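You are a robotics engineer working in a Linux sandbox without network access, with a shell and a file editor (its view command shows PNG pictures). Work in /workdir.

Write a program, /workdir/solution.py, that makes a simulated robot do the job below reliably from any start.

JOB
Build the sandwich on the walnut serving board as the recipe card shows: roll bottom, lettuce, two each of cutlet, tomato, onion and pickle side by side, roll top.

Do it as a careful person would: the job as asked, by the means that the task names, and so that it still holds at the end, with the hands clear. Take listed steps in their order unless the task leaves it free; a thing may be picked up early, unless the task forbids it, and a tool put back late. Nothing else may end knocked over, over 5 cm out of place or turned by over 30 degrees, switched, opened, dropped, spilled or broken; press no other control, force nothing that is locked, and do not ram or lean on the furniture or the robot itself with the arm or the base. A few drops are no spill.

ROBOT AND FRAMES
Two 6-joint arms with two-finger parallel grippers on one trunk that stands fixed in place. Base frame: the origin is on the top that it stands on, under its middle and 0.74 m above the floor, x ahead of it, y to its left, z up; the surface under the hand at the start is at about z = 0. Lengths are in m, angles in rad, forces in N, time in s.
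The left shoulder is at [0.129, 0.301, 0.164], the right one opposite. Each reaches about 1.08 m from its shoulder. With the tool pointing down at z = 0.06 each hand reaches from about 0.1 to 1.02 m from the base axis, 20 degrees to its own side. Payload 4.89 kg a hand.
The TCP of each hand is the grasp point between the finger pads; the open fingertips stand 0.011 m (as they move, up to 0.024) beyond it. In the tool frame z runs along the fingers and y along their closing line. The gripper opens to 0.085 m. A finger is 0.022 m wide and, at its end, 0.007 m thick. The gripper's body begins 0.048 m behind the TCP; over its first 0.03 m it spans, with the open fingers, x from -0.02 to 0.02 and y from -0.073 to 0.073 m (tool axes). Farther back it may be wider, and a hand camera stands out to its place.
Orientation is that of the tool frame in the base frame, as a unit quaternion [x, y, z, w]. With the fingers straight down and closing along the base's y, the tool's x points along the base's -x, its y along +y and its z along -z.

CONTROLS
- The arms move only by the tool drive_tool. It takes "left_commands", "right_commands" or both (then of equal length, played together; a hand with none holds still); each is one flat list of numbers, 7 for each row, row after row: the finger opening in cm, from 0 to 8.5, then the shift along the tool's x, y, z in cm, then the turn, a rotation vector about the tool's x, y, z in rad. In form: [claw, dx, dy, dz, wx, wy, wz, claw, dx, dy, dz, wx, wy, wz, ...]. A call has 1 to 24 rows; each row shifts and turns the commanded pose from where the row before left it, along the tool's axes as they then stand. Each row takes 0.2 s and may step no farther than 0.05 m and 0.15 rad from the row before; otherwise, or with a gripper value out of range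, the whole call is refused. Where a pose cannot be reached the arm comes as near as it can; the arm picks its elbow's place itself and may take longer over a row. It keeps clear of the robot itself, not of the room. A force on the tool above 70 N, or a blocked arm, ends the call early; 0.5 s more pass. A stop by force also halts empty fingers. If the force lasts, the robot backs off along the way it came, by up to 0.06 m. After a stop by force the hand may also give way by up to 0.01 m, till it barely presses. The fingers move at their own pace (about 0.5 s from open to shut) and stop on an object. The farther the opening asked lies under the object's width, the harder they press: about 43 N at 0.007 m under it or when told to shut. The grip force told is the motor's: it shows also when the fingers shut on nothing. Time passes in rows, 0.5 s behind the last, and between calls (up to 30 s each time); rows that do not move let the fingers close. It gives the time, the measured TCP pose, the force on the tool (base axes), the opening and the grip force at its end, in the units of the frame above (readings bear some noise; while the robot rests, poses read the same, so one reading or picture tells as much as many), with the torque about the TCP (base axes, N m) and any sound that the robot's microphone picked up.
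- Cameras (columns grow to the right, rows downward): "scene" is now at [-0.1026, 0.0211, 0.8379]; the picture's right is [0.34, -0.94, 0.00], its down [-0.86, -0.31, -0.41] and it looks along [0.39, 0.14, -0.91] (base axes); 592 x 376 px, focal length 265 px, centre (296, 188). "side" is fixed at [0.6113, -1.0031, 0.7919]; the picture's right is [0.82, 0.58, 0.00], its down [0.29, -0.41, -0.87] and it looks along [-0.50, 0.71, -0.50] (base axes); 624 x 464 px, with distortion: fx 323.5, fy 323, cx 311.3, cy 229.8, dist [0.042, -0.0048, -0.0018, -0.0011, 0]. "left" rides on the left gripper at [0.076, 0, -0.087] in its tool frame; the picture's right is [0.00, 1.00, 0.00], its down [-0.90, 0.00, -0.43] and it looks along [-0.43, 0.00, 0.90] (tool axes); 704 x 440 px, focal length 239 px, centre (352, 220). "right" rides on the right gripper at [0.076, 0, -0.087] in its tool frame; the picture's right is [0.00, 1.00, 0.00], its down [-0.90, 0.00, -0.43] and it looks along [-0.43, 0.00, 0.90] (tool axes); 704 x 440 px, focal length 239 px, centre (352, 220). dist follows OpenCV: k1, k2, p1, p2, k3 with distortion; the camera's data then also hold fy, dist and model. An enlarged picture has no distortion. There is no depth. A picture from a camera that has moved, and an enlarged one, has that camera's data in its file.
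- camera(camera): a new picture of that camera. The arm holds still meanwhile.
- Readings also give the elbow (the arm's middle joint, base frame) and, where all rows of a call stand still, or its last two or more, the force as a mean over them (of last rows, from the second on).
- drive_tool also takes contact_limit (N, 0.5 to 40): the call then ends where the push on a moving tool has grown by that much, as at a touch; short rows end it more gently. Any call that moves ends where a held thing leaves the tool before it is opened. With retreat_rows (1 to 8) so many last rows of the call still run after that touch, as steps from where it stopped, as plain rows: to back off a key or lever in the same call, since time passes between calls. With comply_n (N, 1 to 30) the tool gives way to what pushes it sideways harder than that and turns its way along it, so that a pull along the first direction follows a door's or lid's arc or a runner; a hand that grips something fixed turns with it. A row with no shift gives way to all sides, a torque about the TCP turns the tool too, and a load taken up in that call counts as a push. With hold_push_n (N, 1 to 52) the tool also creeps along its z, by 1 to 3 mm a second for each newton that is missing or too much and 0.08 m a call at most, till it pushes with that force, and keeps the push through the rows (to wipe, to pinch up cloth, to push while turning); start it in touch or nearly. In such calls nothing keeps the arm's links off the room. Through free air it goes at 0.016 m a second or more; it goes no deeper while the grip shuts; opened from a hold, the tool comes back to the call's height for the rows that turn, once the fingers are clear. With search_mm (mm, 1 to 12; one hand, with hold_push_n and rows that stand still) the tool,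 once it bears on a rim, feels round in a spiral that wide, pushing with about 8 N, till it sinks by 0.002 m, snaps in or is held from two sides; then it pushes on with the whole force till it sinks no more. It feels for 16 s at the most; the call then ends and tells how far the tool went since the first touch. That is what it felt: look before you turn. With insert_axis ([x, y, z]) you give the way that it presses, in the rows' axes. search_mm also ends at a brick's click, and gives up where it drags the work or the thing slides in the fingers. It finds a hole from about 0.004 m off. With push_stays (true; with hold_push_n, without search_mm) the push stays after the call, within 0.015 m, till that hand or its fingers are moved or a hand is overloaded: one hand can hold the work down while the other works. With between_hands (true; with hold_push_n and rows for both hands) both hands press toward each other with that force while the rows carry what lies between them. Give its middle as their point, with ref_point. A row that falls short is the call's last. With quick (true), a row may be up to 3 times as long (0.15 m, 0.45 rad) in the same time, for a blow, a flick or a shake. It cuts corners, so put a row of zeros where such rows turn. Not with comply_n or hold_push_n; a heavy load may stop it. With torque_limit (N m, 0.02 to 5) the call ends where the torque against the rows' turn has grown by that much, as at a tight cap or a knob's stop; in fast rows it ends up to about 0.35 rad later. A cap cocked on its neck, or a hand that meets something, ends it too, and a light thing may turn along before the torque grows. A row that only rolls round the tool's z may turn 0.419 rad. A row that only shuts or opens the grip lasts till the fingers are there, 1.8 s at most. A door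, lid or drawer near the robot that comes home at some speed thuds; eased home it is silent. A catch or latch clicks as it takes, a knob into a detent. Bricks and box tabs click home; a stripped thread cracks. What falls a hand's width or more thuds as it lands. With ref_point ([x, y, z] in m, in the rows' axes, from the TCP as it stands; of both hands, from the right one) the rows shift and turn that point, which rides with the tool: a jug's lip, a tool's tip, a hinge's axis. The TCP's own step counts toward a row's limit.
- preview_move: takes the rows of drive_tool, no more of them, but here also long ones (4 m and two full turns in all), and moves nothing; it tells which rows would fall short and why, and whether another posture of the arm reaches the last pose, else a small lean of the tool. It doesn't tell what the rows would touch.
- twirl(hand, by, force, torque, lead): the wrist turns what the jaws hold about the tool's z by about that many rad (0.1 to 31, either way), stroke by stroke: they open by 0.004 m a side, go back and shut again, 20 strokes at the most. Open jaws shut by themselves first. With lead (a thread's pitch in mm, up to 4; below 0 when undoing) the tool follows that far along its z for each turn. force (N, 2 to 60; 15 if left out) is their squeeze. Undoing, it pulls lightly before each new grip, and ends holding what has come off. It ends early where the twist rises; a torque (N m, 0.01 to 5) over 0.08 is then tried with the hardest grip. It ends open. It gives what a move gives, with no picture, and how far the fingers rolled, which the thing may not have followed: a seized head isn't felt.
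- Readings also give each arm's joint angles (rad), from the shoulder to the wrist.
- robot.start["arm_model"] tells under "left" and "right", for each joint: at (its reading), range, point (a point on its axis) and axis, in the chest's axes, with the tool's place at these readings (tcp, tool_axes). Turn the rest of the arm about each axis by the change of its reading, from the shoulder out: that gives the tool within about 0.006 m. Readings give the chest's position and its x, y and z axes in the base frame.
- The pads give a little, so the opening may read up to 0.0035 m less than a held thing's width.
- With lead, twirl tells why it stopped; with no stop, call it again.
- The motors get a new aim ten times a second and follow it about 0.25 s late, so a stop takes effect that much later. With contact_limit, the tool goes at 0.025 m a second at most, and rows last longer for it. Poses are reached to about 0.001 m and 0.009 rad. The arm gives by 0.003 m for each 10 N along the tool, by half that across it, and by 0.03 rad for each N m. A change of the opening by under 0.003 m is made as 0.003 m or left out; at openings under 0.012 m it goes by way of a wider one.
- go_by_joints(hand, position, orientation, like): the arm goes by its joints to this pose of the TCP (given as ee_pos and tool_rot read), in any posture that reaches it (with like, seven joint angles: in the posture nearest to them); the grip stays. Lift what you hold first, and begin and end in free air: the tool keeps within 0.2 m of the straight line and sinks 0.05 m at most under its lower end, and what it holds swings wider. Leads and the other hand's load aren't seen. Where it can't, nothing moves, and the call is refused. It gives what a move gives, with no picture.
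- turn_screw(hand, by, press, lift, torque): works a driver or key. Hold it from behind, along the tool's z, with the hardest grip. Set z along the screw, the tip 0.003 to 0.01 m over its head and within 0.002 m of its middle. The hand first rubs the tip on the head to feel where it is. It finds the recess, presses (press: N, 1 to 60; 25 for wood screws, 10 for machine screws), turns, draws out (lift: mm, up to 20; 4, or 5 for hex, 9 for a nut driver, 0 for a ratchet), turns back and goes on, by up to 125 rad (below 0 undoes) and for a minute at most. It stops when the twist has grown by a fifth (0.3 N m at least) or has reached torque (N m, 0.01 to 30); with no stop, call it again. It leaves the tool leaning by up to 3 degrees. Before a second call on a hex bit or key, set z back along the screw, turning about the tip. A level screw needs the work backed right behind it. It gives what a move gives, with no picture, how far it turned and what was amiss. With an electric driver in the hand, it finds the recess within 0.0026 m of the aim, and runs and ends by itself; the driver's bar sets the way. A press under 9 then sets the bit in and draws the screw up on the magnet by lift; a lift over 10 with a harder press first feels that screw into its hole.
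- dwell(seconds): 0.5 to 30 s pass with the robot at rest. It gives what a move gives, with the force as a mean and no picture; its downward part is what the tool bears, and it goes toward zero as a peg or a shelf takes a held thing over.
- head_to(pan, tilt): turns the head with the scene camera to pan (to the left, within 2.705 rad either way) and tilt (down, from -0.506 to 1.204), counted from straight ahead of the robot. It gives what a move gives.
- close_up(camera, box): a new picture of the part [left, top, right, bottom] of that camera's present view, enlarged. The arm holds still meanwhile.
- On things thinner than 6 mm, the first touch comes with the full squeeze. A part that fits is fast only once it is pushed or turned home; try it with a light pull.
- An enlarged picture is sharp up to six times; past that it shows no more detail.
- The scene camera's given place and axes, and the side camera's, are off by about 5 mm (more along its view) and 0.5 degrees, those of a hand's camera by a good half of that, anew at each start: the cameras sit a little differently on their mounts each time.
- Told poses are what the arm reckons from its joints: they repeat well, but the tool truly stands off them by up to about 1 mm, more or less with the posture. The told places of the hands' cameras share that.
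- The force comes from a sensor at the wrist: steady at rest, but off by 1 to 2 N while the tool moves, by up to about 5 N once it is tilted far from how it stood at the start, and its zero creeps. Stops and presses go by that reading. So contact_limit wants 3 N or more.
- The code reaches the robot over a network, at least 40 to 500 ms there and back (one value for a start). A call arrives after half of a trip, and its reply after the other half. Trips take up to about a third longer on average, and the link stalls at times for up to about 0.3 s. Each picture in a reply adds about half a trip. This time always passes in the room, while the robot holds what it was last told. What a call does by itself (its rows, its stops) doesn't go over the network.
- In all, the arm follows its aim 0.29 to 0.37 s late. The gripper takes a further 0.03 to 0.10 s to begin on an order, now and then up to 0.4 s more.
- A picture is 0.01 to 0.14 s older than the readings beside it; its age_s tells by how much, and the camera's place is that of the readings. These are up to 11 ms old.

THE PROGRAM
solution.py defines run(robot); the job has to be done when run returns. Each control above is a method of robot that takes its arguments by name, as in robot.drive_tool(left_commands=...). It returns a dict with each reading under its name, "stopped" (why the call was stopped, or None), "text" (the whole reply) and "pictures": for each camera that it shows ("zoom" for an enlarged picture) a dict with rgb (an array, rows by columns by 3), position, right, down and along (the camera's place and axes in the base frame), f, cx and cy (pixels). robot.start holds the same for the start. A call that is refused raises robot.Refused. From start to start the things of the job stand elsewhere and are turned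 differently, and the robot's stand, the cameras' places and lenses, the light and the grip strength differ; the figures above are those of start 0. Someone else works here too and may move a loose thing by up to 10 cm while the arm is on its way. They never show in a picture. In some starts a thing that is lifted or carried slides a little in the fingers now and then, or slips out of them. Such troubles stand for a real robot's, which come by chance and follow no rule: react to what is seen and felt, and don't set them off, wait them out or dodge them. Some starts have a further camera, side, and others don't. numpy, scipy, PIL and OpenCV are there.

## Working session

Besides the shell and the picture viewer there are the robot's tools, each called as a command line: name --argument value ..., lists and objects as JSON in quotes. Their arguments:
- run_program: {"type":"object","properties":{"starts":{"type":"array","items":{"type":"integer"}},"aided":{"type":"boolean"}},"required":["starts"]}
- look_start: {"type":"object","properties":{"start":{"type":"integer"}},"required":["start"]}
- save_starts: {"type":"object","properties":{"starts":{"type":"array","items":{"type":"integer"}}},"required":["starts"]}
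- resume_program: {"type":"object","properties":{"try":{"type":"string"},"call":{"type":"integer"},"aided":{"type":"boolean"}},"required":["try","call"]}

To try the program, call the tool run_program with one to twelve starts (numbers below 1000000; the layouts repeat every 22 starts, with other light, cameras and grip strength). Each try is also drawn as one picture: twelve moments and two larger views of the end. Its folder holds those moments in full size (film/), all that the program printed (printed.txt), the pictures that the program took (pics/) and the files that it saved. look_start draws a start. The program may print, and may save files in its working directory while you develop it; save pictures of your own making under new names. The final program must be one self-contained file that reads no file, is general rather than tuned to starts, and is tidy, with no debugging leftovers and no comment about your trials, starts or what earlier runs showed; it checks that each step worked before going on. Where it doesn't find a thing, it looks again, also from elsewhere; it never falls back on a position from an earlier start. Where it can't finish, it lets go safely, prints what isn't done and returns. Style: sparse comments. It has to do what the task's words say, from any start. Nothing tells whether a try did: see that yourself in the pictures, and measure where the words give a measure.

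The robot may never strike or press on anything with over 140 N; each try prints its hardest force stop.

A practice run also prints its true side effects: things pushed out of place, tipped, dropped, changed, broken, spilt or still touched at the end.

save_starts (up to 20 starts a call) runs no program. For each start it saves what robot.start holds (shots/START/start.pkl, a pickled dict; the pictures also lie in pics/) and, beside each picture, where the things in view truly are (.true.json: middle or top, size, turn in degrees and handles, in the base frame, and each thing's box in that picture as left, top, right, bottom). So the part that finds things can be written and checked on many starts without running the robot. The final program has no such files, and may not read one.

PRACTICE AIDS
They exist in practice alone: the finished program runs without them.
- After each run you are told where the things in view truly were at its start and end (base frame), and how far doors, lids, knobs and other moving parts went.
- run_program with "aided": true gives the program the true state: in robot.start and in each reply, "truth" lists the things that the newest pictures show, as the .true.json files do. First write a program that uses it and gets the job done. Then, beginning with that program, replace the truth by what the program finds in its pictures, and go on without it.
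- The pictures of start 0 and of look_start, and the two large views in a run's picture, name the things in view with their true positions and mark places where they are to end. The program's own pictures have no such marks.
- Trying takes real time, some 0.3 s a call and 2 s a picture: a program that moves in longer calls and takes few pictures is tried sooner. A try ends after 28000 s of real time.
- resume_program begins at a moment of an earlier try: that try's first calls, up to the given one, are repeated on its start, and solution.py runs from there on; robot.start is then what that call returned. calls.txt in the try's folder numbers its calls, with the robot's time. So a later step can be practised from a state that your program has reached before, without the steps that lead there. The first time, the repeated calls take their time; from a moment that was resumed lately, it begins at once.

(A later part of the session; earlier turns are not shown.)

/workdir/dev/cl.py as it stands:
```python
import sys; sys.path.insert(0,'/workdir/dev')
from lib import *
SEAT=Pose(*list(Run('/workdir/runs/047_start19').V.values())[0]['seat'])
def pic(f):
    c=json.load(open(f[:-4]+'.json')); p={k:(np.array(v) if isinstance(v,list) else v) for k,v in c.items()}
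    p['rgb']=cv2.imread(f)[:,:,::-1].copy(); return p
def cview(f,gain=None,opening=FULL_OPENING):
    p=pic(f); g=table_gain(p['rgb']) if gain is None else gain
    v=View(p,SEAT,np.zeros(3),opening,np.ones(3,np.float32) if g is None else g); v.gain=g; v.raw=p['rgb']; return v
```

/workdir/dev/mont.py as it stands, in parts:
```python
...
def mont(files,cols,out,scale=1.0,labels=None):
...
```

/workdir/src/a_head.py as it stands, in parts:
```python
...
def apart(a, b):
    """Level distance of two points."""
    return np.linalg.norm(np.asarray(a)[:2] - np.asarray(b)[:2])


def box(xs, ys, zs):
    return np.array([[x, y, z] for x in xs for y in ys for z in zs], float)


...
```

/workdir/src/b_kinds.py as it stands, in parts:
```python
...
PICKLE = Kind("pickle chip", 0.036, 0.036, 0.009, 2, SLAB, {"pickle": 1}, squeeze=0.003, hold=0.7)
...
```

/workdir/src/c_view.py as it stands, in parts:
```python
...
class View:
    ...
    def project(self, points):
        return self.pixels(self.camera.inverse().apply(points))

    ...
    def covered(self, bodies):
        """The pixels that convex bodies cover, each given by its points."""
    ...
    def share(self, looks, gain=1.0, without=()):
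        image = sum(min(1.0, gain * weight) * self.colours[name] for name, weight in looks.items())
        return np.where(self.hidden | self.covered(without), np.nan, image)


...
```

run_program --starts '[220,221,222,228,229,230,231,233,234,236,238,239]'

```text
start 220: the program ran to its end; ended at 591 s after 366 calls; force stops 0; side effects: none; picture: runs/052_start220/film.png
truly, at the start (base frame, m): roll bottom middle [0.234, 0.619, 0.01], turned 155.0 degrees; lettuce leaf middle [0.49, -0.093, 0.019], its own corners [[0.472, -0.03, 0.017], [0.453, -0.145, 0.018], [0.507, -0.154, 0.018], [0.528, -0.04, 0.017]], 100% lying open; fried cutlet middle [0.281, 0.338, 0.021], turned 57.0 degrees; fried cutlet middle [0.426, 0.305, 0.02], turned -169.0 degrees; tomato slice middle [0.461, 0.036, 0.005], turned -88.0 degrees; tomato slice middle [0.201, 0.169, 0.005], turned -114.0 degrees; red onion slice middle [0.135, 0.019, 0.005], turned 156.0 degrees; red onion slice middle [0.284, -0.033, 0.011], turned 64.0 degrees; pickle chip middle [0.118, -0.171, 0.005], turned -162.0 degrees; pickle chip middle [0.451, -0.323, 0.005], turned -21.0 degrees; roll top middle [0.315, 0.486, 0.013], turned 5.0 degrees; walnut serving board middle [0.338, 0.142, 0.008], turned -88.0 degrees; small draining rack middle [0.349, 0.348, 0.007], turned -88.0 degrees; recipe card middle [0.646, 0.135, 0.133], turned -89.0 degrees; white prep mat middle [0.3, -0.122, 0.003], turned -88.0 degrees
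truly, at the end (base frame, m): roll bottom middle [0.338, 0.142, 0.026], turned 91.0 degrees; lettuce leaf middle [0.337, 0.141, 0.037], its own corners [[0.305, 0.198, 0.038], [0.313, 0.083, 0.037], [0.368, 0.086, 0.038], [0.362, 0.202, 0.037]], 100% lying open; fried cutlet middle [0.336, 0.187, 0.045], turned 1.0 degrees; fried cutlet middle [0.338, 0.099, 0.045], turned -177.0 degrees; tomato slice middle [0.338, 0.1, 0.058], turned -132.0 degrees; tomato slice middle [0.335, 0.188, 0.058], turned 158.0 degrees; red onion slice middle [0.338, 0.099, 0.067], turned 135.0 degrees; red onion slice middle [0.337, 0.189, 0.067], turned 20.0 degrees; pickle chip middle [0.337, 0.097, 0.076], turned -116.0 degrees; pickle chip middle [0.336, 0.19, 0.076], turned 72.0 degrees; roll top middle [0.338, 0.143, 0.091]; walnut serving board middle [0.338, 0.142, 0.008], turned -88.0 degrees; pepperoni pizza slice middle [0.11, -0.965, 0.01], turned -4.0 degrees; basil pizza slice middle [0.26, -0.965, 0.01], turned 4.0 degrees
Trying again: the tomato slice slipped from the fingers.
The sandwich is built.

start 221: the program ran to its end; ended at 485 s after 366 calls; force stops 0; side effects: none; picture: runs/052_start221/film.png
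truly, at the start (base frame, m): roll bottom middle [0.252, 0.513, 0.01], turned 2.0 degrees; lettuce leaf middle [0.487, -0.191, 0.019], its own corners [[0.481, -0.126, 0.017], [0.442, -0.235, 0.018], [0.493, -0.254, 0.018], [0.534, -0.146, 0.017]], 100% lying open; fried cutlet middle [0.212, 0.226, 0.021], turned -111.0 degrees; fried cutlet middle [0.478, 0.216, 0.008], turned 8.0 degrees; tomato slice middle [0.278, -0.277, 0.011], turned 179.0 degrees; tomato slice middle [0.195, 0.111, 0.005], turned 64.0 degrees; red onion slice middle [0.235, -0.385, 0.005], turned -167.0 degrees; red onion slice middle [0.492, 0.046, 0.005], turned -46.0 degrees; pickle chip middle [0.213, -0.008, 0.005], turned 140.0 degrees; pickle chip middle [0.341, -0.252, 0.011], turned -177.0 degrees; roll top middle [0.319, 0.385, 0.013], turned 4.0 degrees; walnut serving board middle [0.339, 0.043, 0.008], turned -94.0 degrees; recipe card middle [0.65, 0.067, 0.133], turned -89.0 degrees; upturned relish dish middle [0.487, -0.191, 0.01], turned -110.0 degrees; small draining rack middle [0.302, 0.264, 0.007], turned -88.0 degrees; white prep mat middle [0.29, -0.225, 0.003], turned -90.0 degrees
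truly, at the end (base frame, m): roll bottom middle [0.338, 0.04, 0.026], turned -96.0 degrees; lettuce leaf middle [0.339, 0.042, 0.037], its own corners [[0.316, 0.104, 0.038], [0.306, -0.012, 0.037], [0.361, -0.017, 0.038], [0.372, 0.099, 0.037]], 100% lying open; fried cutlet middle [0.342, 0.084, 0.045], turned 175.0 degrees; fried cutlet middle [0.333, -0.005, 0.045], turned -5.0 degrees; tomato slice middle [0.332, -0.004, 0.058], turned -97.0 degrees; tomato slice middle [0.342, 0.085, 0.058], turned 13.0 degrees; red onion slice middle [0.332, -0.004, 0.067], turned -83.0 degrees; red onion slice middle [0.342, 0.085, 0.067], turned -6.0 degrees; pickle chip middle [0.332, -0.005, 0.076], turned 180.0 degrees; pickle chip middle [0.342, 0.086, 0.076], turned -92.0 degrees; roll top middle [0.337, 0.039, 0.091]; walnut serving board middle [0.339, 0.043, 0.008], turned -94.0 degrees
Trying again: the roll bottom is no longer where it was.
The sandwich is built.

start 222: the program ran to its end; ended at 450 s after 338 calls; force stops 0; side effects: none; picture: runs/052_start222/film.png
truly, at the start (base frame, m): roll bottom middle [0.238, 0.543, 0.01], turned 16.0 degrees; lettuce leaf middle [0.461, -0.117, 0.019], its own corners [[0.42, -0.066, 0.017], [0.447, -0.179, 0.018], [0.501, -0.166, 0.018], [0.475, -0.053, 0.017]], 100% lying open; fried cutlet middle [0.166, 0.268, 0.015], turned 61.0 degrees; fried cutlet middle [0.341, 0.328, 0.021], turned -107.0 degrees; tomato slice middle [0.419, 0.03, 0.005], turned -109.0 degrees; tomato slice middle [0.126, 0.013, 0.005], turned 89.0 degrees; red onion slice middle [0.443, -0.308, 0.005], turned -176.0 degrees; red onion slice middle [0.315, -0.077, 0.011], turned 101.0 degrees; pickle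 chip middle [0.319, -0.365, 0.005], turned 53.0 degrees; pickle chip middle [0.064, -0.211, 0.005], turned 74.0 degrees; roll top middle [0.307, 0.422, 0.013], turned -4.0 degrees; walnut serving board middle [0.3, 0.1, 0.008], turned -90.0 degrees; recipe card middle [0.61, 0.187, 0.133], turned -88.0 degrees
truly, at the end (base frame, m): roll bottom middle [0.3, 0.101, 0.026], turned -92.0 degrees; lettuce leaf middle [0.298, 0.1, 0.037], its own corners [[0.269, 0.159, 0.038], [0.272, 0.043, 0.037], [0.326, 0.044, 0.038], [0.325, 0.16, 0.037]], 100% lying open; fried cutlet middle [0.297, 0.058, 0.045], turned 0.0 degrees; fried cutlet middle [0.3, 0.148, 0.045], turned 178.0 degrees; tomato slice middle [0.298, 0.059, 0.058], turned -160.0 degrees; tomato slice middle [0.3, 0.148, 0.058], turned 64.0 degrees; red onion slice middle [0.297, 0.058, 0.067], turned -88.0 degrees; red onion slice middle [0.299, 0.147, 0.067], turned 143.0 degrees; pickle chip middle [0.299, 0.147, 0.076], turned 139.0 degrees; pickle chip middle [0.297, 0.056, 0.076], turned 74.0 degrees; roll top middle [0.298, 0.1, 0.091]; walnut serving board middle [0.3, 0.1, 0.008], turned -90.0 degrees; basil pizza slice middle [0.21, -1.015, 0.01], turned 4.0 degrees; pepperoni pizza slice middle [0.06, -1.015, 0.01], turned -4.0 degrees
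The sandwich is built.

start 228: the program ran to its end; ended at 646 s after 339 calls; force stops 0; side effects: none; picture: runs/052_start228/film.png
truly, at the start (base frame, m): roll bottom middle [0.305, 0.554, 0.01], turned 112.0 degrees; lettuce leaf middle [0.46, -0.114, 0.019], its own corners [[0.436, -0.054, 0.017], [0.429, -0.169, 0.018], [0.483, -0.173, 0.018], [0.492, -0.057, 0.017]], 100% lying open; fried cutlet middle [0.285, 0.255, 0.021], turned -96.0 degrees; fried cutlet middle [0.395, 0.255, 0.021], turned -87.0 degrees; tomato slice middle [0.202, -0.154, 0.011], turned -119.0 degrees; tomato slice middle [0.462, 0.128, 0.005], turned 98.0 degrees; red onion slice middle [0.299, -0.415, 0.005], turned 50.0 degrees; red onion slice middle [0.408, -0.372, 0.005], turned -123.0 degrees; pickle chip middle [0.206, -0.059, 0.005], turned -48.0 degrees; pickle chip middle [0.306, -0.19, 0.011], turned 36.0 degrees; roll top middle [0.383, 0.385, 0.013], turned -178.0 degrees; walnut serving board middle [0.334, 0.07, 0.008], turned -91.0 degrees; upturned relish dish middle [0.46, -0.114, 0.01], turned -94.0 degrees; recipe card middle [0.647, 0.117, 0.133], turned -95.0 degrees; small draining rack middle [0.34, 0.255, 0.007], turned -90.0 degrees; white prep mat middle [0.246, -0.241, 0.003], turned -73.0 degrees
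truly, at the end (base frame, m): roll bottom middle [0.335, 0.071, 0.026], turned 88.0 degrees; lettuce leaf middle [0.335, 0.071, 0.037], its own corners [[0.305, 0.13, 0.038], [0.309, 0.014, 0.037], [0.364, 0.015, 0.038], [0.362, 0.131, 0.037]], 100% lying open; fried cutlet middle [0.336, 0.119, 0.045], turned -180.0 degrees; fried cutlet middle [0.334, 0.029, 0.045], turned -180.0 degrees; tomato slice middle [0.333, 0.028, 0.058], turned -98.0 degrees; tomato slice middle [0.334, 0.116, 0.058], turned 142.0 degrees; red onion slice middle [0.335, 0.118, 0.067], turned 139.0 degrees; red onion slice middle [0.332, 0.026, 0.067], turned -34.0 degrees; roll top middle [0.334, 0.072, 0.091]; walnut serving board middle [0.334, 0.07, 0.008], turned -91.0 degrees
The sandwich is built.

start 229: the program ran to its end; ended at 556 s after 361 calls; force stops 0; side effects: none; picture: runs/052_start229/film.png
truly, at the start (base frame, m): roll bottom middle [0.23, 0.587, 0.01], turned 127.0 degrees; lettuce leaf middle [0.458, -0.252, 0.019], its own corners [[0.445, -0.188, 0.017], [0.418, -0.301, 0.018], [0.471, -0.314, 0.018], [0.5, -0.202, 0.017]], 100% lying open; fried cutlet middle [0.283, 0.246, 0.021], turned -119.0 degrees; fried cutlet middle [0.46, 0.254, 0.021], turned -8.0 degrees; tomato slice middle [0.242, -0.154, 0.011], turned -64.0 degrees; tomato slice middle [0.468, 0.05, 0.005], turned -54.0 degrees; red onion slice middle [0.337, -0.262, 0.011], turned -130.0 degrees; red onion slice middle [0.146, -0.122, 0.005], turned 177.0 degrees; pickle chip middle [0.144, 0.107, 0.005], turned 6.0 degrees; pickle chip middle [0.242, -0.26, 0.011], turned 77.0 degrees; roll top middle [0.43, 0.399, 0.013], turned 6.0 degrees; walnut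 serving board middle [0.35, 0.05, 0.008], turned -90.0 degrees; recipe card middle [0.628, 0.0, 0.133], turned -89.0 degrees; small draining rack middle [0.364, 0.264, 0.007], turned -89.0 degrees; upturned relish dish middle [0.458, -0.252, 0.01], turned -104.0 degrees; white prep mat middle [0.303, -0.262, 0.003], turned -91.0 degrees
truly, at the end (base frame, m): lettuce leaf middle [0.349, 0.053, 0.037], its own corners [[0.32, 0.112, 0.038], [0.322, -0.005, 0.037], [0.377, -0.004, 0.038], [0.377, 0.112, 0.037]], 100% lying open; fried cutlet middle [0.351, 0.096, 0.045], turned -179.0 degrees; fried cutlet middle [0.349, 0.007, 0.045], turned 1.0 degrees; roll top middle [0.351, 0.05, 0.091]; walnut serving board middle [0.35, 0.05, 0.008], turned -90.0 degrees
The sandwich is built.

start 230: the program ran to its end; ended at 476 s after 359 calls; force stops 0; side effects: none; picture: runs/052_start230/film.png
truly, at the start (base frame, m): roll bottom middle [0.361, 0.528, 0.01], turned 35.0 degrees; lettuce leaf middle [0.46, -0.179, 0.019], its own corners [[0.432, -0.12, 0.017], [0.432, -0.236, 0.018], [0.487, -0.236, 0.018], [0.489, -0.12, 0.017]], 100% lying open; fried cutlet middle [0.252, 0.201, 0.021], turned 150.0 degrees; fried cutlet middle [0.409, 0.255, 0.021], turned 99.0 degrees; tomato slice middle [0.156, 0.076, 0.005], turned -133.0 degrees; tomato slice middle [0.156, -0.024, 0.005], turned -59.0 degrees; red onion slice middle [0.237, -0.284, 0.011], turned -87.0 degrees; red onion slice middle [0.31, -0.185, 0.011], turned 36.0 degrees; pickle chip middle [0.059, -0.093, 0.005], turned 84.0 degrees; pickle chip middle [0.117, -0.236, 0.005], turned 44.0 degrees; roll top middle [0.312, 0.356, 0.013], turned -5.0 degrees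; walnut serving board middle [0.334, 0.05, 0.008], turned -86.0 degrees; recipe card middle [0.63, 0.004, 0.133], turned -81.0 degrees; small draining rack middle [0.31, 0.254, 0.007], turned -86.0 degrees; white prep mat middle [0.276, -0.219, 0.003], turned -89.0 degrees
truly, at the end (base frame, m): roll bottom middle [0.332, 0.051, 0.026], turned -88.0 degrees; lettuce leaf middle [0.332, 0.048, 0.037], its own corners [[0.299, 0.104, 0.038], [0.31, -0.011, 0.037], [0.364, -0.007, 0.038], [0.356, 0.109, 0.037]], 100% lying open; fried cutlet middle [0.33, 0.095, 0.045], turned -179.0 degrees; fried cutlet middle [0.334, 0.005, 0.045], turned 3.0 degrees; tomato slice middle [0.33, 0.095, 0.058], turned -154.0 degrees; tomato slice middle [0.333, 0.007, 0.058], turned -80.0 degrees; red onion slice middle [0.334, 0.005, 0.067], turned 5.0 degrees; red onion slice middle [0.33, 0.095, 0.067], turned 105.0 degrees; pickle chip middle [0.329, 0.096, 0.076], turned 87.0 degrees; pickle chip middle [0.333, 0.005, 0.076], turned 46.0 degrees; roll top middle [0.332, 0.049, 0.091]; walnut serving board middle [0.334, 0.05, 0.008], turned -86.0 degrees
The sandwich is built.

start 231: the program ran to its end; ended at 510 s after 331 calls; force stops 0; side effects: none; picture: runs/052_start231/film.png
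truly, at the start (base frame, m): roll bottom middle [0.289, 0.562, 0.01], turned -2.0 degrees; lettuce leaf middle [0.429, -0.174, 0.019], its own corners [[0.402, -0.115, 0.017], [0.401, -0.231, 0.018], [0.455, -0.232, 0.018], [0.459, -0.116, 0.017]], 100% lying open; fried cutlet middle [0.215, 0.223, 0.021], turned 24.0 degrees; fried cutlet middle [0.345, 0.26, 0.021], turned -121.0 degrees; tomato slice middle [0.27, -0.297, 0.011], turned -84.0 degrees; tomato slice middle [0.223, -0.064, 0.005], turned 95.0 degrees; red onion slice middle [0.092, -0.18, 0.005], turned 12.0 degrees; red onion slice middle [0.233, 0.023, 0.005], turned -142.0 degrees; pickle chip middle [0.422, -0.392, 0.005], turned -54.0 degrees; pickle chip middle [0.255, -0.381, 0.005], turned -175.0 degrees; roll top middle [0.42, 0.389, 0.013], turned 28.0 degrees; walnut serving board middle [0.349, 0.043, 0.008], turned -90.0 degrees; recipe card middle [0.63, 0.109, 0.133], turned -89.0 degrees; white prep mat middle [0.29, -0.225, 0.003], turned -90.0 degrees
truly, at the end (base frame, m): roll bottom middle [0.349, 0.041, 0.026], turned -90.0 degrees; lettuce leaf middle [0.344, 0.043, 0.037], its own corners [[0.314, 0.102, 0.038], [0.318, -0.015, 0.037], [0.373, -0.013, 0.037], [0.371, 0.103, 0.037]], 100% lying open; fried cutlet middle [0.349, 0.086, 0.045], turned 0.0 degrees; fried cutlet middle [0.348, -0.002, 0.045], turned -178.0 degrees; roll top middle [0.348, 0.042, 0.091]; walnut serving board middle [0.349, 0.043, 0.008], turned -90.0 degrees
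The sandwich is built.

start 233: the program ran to its end; ended at 494 s after 359 calls; force stops 0; side effects: none; picture: runs/052_start233/film.png
truly, at the start (base frame, m): roll bottom middle [0.318, 0.54, 0.01], turned -49.0 degrees; lettuce leaf middle [0.452, -0.192, 0.019], its own corners [[0.413, -0.14, 0.017], [0.437, -0.253, 0.018], [0.491, -0.242, 0.018], [0.468, -0.128, 0.017]], 100% lying open; fried cutlet middle [0.23, 0.247, 0.008], turned -64.0 degrees; fried cutlet middle [0.431, 0.223, 0.021], turned 179.0 degrees; tomato slice middle [0.239, -0.263, 0.011], turned -83.0 degrees; tomato slice middle [0.355, -0.213, 0.011], turned -32.0 degrees; red onion slice middle [0.138, -0.214, 0.005], turned -113.0 degrees; red onion slice middle [0.148, 0.001, 0.005], turned -161.0 degrees; pickle chip middle [0.452, -0.323, 0.005], turned 49.0 degrees; pickle chip middle [0.261, -0.34, 0.01], turned 104.0 degrees; roll top middle [0.371, 0.379, 0.013], turned 11.0 degrees; walnut serving board middle [0.344, 0.037, 0.008], turned -85.0 degrees; recipe card middle [0.628, -0.056, 0.133], turned -86.0 degrees; small draining rack middle [0.387, 0.261, 0.007], turned -98.0 degrees; white prep mat middle [0.29, -0.225, 0.003], turned -90.0 degrees
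truly, at the end (base frame, m): roll bottom middle [0.344, 0.04, 0.026], turned -86.0 degrees; lettuce leaf middle [0.344, 0.042, 0.037], its own corners [[0.309, 0.097, 0.038], [0.323, -0.018, 0.037], [0.377, -0.012, 0.038], [0.366, 0.103, 0.037]], 100% lying open; fried cutlet middle [0.34, 0.085, 0.045], turned -175.0 degrees; fried cutlet middle [0.347, -0.005, 0.045], turned -174.0 degrees; tomato slice middle [0.348, -0.005, 0.058], turned -36.0 degrees; tomato slice middle [0.342, 0.083, 0.058], turned 40.0 degrees; red onion slice middle [0.342, 0.083, 0.067], turned -64.0 degrees; red onion slice middle [0.349, -0.007, 0.067], turned -112.0 degrees; pickle chip middle [0.342, 0.084, 0.076], turned 141.0 degrees; pickle chip middle [0.347, -0.007, 0.076], turned 175.0 degrees; roll top middle [0.344, 0.038, 0.091]; walnut serving board middle [0.344, 0.037, 0.008], turned -85.0 degrees
The sandwich is built.

start 234: the program ran to its end; ended at 490 s after 354 calls; force stops 0; side effects: none; picture: runs/052_start234/film.png
truly, at the start (base frame, m): roll bottom middle [0.326, 0.43, 0.01], turned -8.0 degrees; lettuce leaf middle [0.465, -0.304, 0.019], its own corners [[0.447, -0.241, 0.017], [0.428, -0.355, 0.018], [0.481, -0.364, 0.018], [0.503, -0.251, 0.017]], 100% lying open; fried cutlet middle [0.21, 0.124, 0.017], turned 133.0 degrees; fried cutlet middle [0.409, 0.146, 0.021], turned -151.0 degrees; tomato slice middle [0.126, -0.169, 0.005], turned -94.0 degrees; tomato slice middle [0.24, -0.064, 0.005], turned -175.0 degrees; red onion slice middle [0.198, -0.326, 0.009], turned 169.0 degrees; red onion slice middle [0.434, -0.491, 0.005], turned 122.0 degrees; pickle chip middle [0.332, -0.339, 0.011], turned 154.0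 degrees; pickle chip middle [0.486, -0.165, 0.005], turned 103.0 degrees; roll top middle [0.354, 0.273, 0.013], turned 5.0 degrees; walnut serving board middle [0.35, -0.05, 0.008], turned -90.0 degrees; recipe card middle [0.633, -0.038, 0.133], turned -94.0 degrees; small draining rack middle [0.324, 0.165, 0.007], turned -90.0 degrees; white prep mat middle [0.29, -0.325, 0.003], turned -90.0 degrees
truly, at the end (base frame, m): roll bottom middle [0.348, -0.052, 0.026], turned -91.0 degrees; lettuce leaf middle [0.344, -0.05, 0.037], its own corners [[0.314, 0.008, 0.038], [0.319, -0.108, 0.037], [0.373, -0.107, 0.038], [0.371, 0.009, 0.037]], 100% lying open; fried cutlet middle [0.348, -0.007, 0.045], turned 179.0 degrees; fried cutlet middle [0.346, -0.096, 0.045], turned 180.0 degrees; tomato slice middle [0.348, -0.008, 0.058], turned -49.0 degrees; red onion slice middle [0.349, -0.007, 0.067], turned -169.0 degrees; roll top middle [0.348, -0.053, 0.091]; walnut serving board middle [0.35, -0.05, 0.008], turned -90.0 degrees; fork cup middle [0.17, 1.025, 0.043], turned -90.0 degrees
The sandwich is built.

start 236: the program ran to its end; ended at 548 s after 399 calls; force stops 0; side effects: none; picture: runs/052_start236/film.png
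truly, at the start (base frame, m): roll bottom middle [0.254, 0.424, 0.01], turned 144.0 degrees; lettuce leaf middle [0.44, -0.277, 0.019], its own corners [[0.405, -0.222, 0.017], [0.42, -0.337, 0.018], [0.474, -0.33, 0.018], [0.461, -0.215, 0.017]], 100% lying open; fried cutlet middle [0.252, 0.151, 0.021], turned 50.0 degrees; fried cutlet middle [0.453, 0.13, 0.015], turned 129.0 degrees; tomato slice middle [0.142, -0.138, 0.005], turned 118.0 degrees; tomato slice middle [0.207, -0.021, 0.005], turned -172.0 degrees; red onion slice middle [0.383, -0.513, 0.005], turned 94.0 degrees; red onion slice middle [0.478, -0.111, 0.005], turned 128.0 degrees; pickle chip middle [0.151, -0.316, 0.005], turned 35.0 degrees; pickle chip middle [0.26, -0.238, 0.011], turned 171.0 degrees; roll top middle [0.333, 0.294, 0.013], turned 2.0 degrees; walnut serving board middle [0.328, -0.069, 0.008], turned -91.0 degrees; upturned relish dish middle [0.44, -0.277, 0.01], turned -83.0 degrees; recipe card middle [0.639, -0.053, 0.133], turned -86.0 degrees; small draining rack middle [0.332, 0.157, 0.007], turned -99.0 degrees; white prep mat middle [0.29, -0.325, 0.003], turned -90.0 degrees
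truly, at the end (base frame, m): roll bottom middle [0.327, -0.07, 0.026], turned 88.0 degrees; lettuce leaf middle [0.324, -0.072, 0.037], its own corners [[0.297, -0.013, 0.038], [0.296, -0.129, 0.037], [0.351, -0.13, 0.037], [0.353, -0.014, 0.037]], 100% lying open; fried cutlet middle [0.329, -0.026, 0.045], turned -2.0 degrees; fried cutlet middle [0.326, -0.115, 0.045], turned -1.0 degrees; tomato slice middle [0.325, -0.116, 0.058], turned 161.0 degrees; tomato slice middle [0.33, -0.025, 0.058], turned -84.0 degrees; red onion slice middle [0.329, -0.024, 0.067], turned 47.0 degrees; red onion slice middle [0.326, -0.116, 0.067], turned 171.0 degrees; pickle chip middle [0.326, -0.117, 0.076], turned 78.0 degrees; pickle chip middle [0.329, -0.023, 0.076], turned -122.0 degrees; roll top middle [0.328, -0.071, 0.091]; walnut serving board middle [0.328, -0.069, 0.008], turned -91.0 degrees; fork cup middle [0.17, 1.025, 0.043], turned -90.0 degrees
Trying again: the tomato slice slipped from the fingers.
Trying again: the tomato slice slipped from the fingers.
The sandwich is built.

start 238: the program ran to its end; ended at 950 s after 534 calls; force stops 0; side effects: none; picture: runs/052_start238/film.png
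truly, at the start (base frame, m): roll bottom middle [0.288, 0.348, 0.01], turned 25.0 degrees; lettuce leaf middle [0.449, -0.333, 0.019], its own corners [[0.433, -0.27, 0.017], [0.411, -0.384, 0.018], [0.464, -0.394, 0.018], [0.488, -0.281, 0.017]], 100% lying open; fried cutlet middle [0.215, 0.074, 0.021], turned 5.0 degrees; fried cutlet middle [0.407, 0.124, 0.016], turned -92.0 degrees; tomato slice middle [0.07, -0.181, 0.005], turned -108.0 degrees; tomato slice middle [0.224, -0.06, 0.005], turned 111.0 degrees; red onion slice middle [0.434, -0.473, 0.005], turned -54.0 degrees; red onion slice middle [0.345, -0.306, 0.011], turned 82.0 degrees; pickle chip middle [0.247, -0.161, 0.005], turned 119.0 degrees; roll top middle [0.304, 0.21, 0.013], turned 175.0 degrees; walnut serving board middle [0.367, -0.111, 0.008], turned -97.0 degrees; recipe card middle [0.64, -0.058, 0.133], turned -93.0 degrees; white prep mat middle [0.29, -0.375, 0.003], turned -90.0 degrees; small draining rack middle [0.29, 0.087, 0.007], turned -85.0 degrees
truly, at the end (base frame, m): roll bottom middle [0.365, -0.111, 0.026], turned -99.0 degrees; lettuce leaf middle [0.362, -0.107, 0.037], its own corners [[0.34, -0.046, 0.038], [0.329, -0.161, 0.037], [0.383, -0.167, 0.038], [0.396, -0.052, 0.037]], 100% lying open; fried cutlet middle [0.37, -0.067, 0.045], turned -8.0 degrees; fried cutlet middle [0.357, -0.154, 0.045], turned -4.0 degrees; tomato slice middle [0.358, -0.155, 0.058], turned -94.0 degrees; tomato slice middle [0.37, -0.067, 0.058], turned 147.0 degrees; red onion slice middle [0.369, -0.066, 0.067], turned 50.0 degrees; red onion slice middle [0.358, -0.156, 0.067], turned 163.0 degrees; pickle chip middle [0.357, -0.155, 0.076], turned 156.0 degrees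; roll top middle [0.364, -0.112, 0.091]; walnut serving board middle [0.367, -0.111, 0.008], turned -97.0 degrees; fork cup middle [0.17, 0.975, 0.043], turned -90.0 degrees
Trying again: the cutlet slipped from the fingers.
Trying again: the pickle chip slipped from the fingers.
Trying again: the pickle chip is no longer where it was.
The sandwich is built.

start 239: the program ran to its end; ended at 600 s after 454 calls; force stops 0; side effects: none; picture: runs/052_start239/film.png
truly, at the start (base frame, m): roll bottom middle [0.173, 0.681, 0.01], turned -126.0 degrees; lettuce leaf middle [0.402, -0.11, 0.019], its own corners [[0.383, -0.047, 0.017], [0.367, -0.162, 0.018], [0.421, -0.17, 0.018], [0.439, -0.056, 0.017]], 100% lying open; fried cutlet middle [0.211, 0.353, 0.021], turned 5.0 degrees; fried cutlet middle [0.369, 0.437, 0.021], turned 91.0 degrees; tomato slice middle [0.024, 0.096, 0.005], turned 117.0 degrees; tomato slice middle [0.253, 0.015, 0.011], turned -76.0 degrees; red onion slice middle [0.171, -0.141, 0.011], turned 107.0 degrees; red onion slice middle [0.196, -0.26, 0.005], turned -174.0 degrees; pickle chip middle [0.348, -0.263, 0.005], turned 121.0 degrees; pickle chip middle [0.262, -0.126, 0.011], turned 40.0 degrees; roll top middle [0.219, 0.514, 0.013], turned -1.0 degrees; walnut serving board middle [0.265, 0.199, 0.008], turned 105.0 degrees; recipe card middle [0.537, 0.291, 0.133], turned -88.0 degrees; white prep mat middle [0.24, -0.075, 0.003], turned -90.0 degrees
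truly, at the end (base frame, m): roll bottom middle [0.264, 0.2, 0.026], turned -75.0 degrees; lettuce leaf middle [0.267, 0.2, 0.037], its own corners [[0.222, 0.248, 0.038], [0.258, 0.137, 0.037], [0.31, 0.154, 0.038], [0.276, 0.265, 0.037]], 100% lying open; fried cutlet middle [0.276, 0.157, 0.045], turned 15.0 degrees; fried cutlet middle [0.252, 0.243, 0.045], turned 17.0 degrees; roll top middle [0.265, 0.201, 0.091]; walnut serving board middle [0.265, 0.199, 0.008], turned 105.0 degrees; basil pizza slice middle [0.21, -0.915, 0.01], turned 4.0 degrees; pepperoni pizza slice middle [0.06, -0.915, 0.01], turned -4.0 degrees
Trying again: the tomato slice slipped from the fingers.
The sandwich is built.
```

```bash
cd /workdir/dev; ls ../runs/052_start220/film; cat > t21.py <<'EOF'
from cl import *
import re
run=sys.argv[1]; ims=[]; labels=[]
B={0:(.338,.142),1:(.339,.043),2:(.3,.1),3:(.344,.04),4:(.375,-.031),5:(.35,.15),6:(.278,-.098),7:(.35,.15),8:(.334,.07),9:(.35,.05),10:(.334,.05),11:(.349,.043),12:(.35,.05),13:(.344,.037),14:(.35,-.05),15:(.356,-.019),16:(.328,-.069),17:(.341,.117),18:(.367,-.111),19:(.265,.199),20:(.35,0),21:(.333,.005)}
for d in sorted(glob.glob('/workdir/runs/%s_start*'%run)):
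    s=int(d.split('start')[-1]); c=np.array([*B[s%22],.06]); got=[]
    fs=[f for f in sorted(glob.glob(d+'/pics/*.png'),key=lambda f:int(os.path.basename(f).split('_')[0]))[::-1] if f.endswith(('left.png','right.png'))]
    for f in fs[:24]:
        v=cview(f)
        if apart(v.tool.p,c)<.09 and v.tool.p[2]>.17:
            pk=v.share(PICKLE.looks)[v.covered([c+box((-.06,.06),(-.06,.06),[.02])])]
            top=v.share({'tomato':1})[v.covered([c+box((-.06,.06),(-.06,.06),[.02])])]
            if not got or (len(got)==1 and np.nanmean(pk)>.04 and int(os.path.basename(f).split('_')[0])<last-10):
                last=int(os.path.basename(f).split('_')[0]); u,w=v.project(c).astype(int)
                got.append(cv2.resize(np.pad(v.raw,((130,130),(130,130),(0,0)))[w:w+260,u:u+260,::-1],(260,260)))
        if len(got)==2: break
    ims+=got[::-1]+[np.zeros((260,260,3),np.uint8)]*(2-len(got)); labels+=[s,s]
mont(ims,6,'m1.png',1.0,labels)
EOF
python3 t21.py 052
```

```text
00_0s.png
01_26s.png
02_57s.png
03_82s.png
04_111s.png
05_139s.png
06_185s.png
07_234s.png
08_294s.png
09_365s.png
10_481s.png
11_591s.png
```

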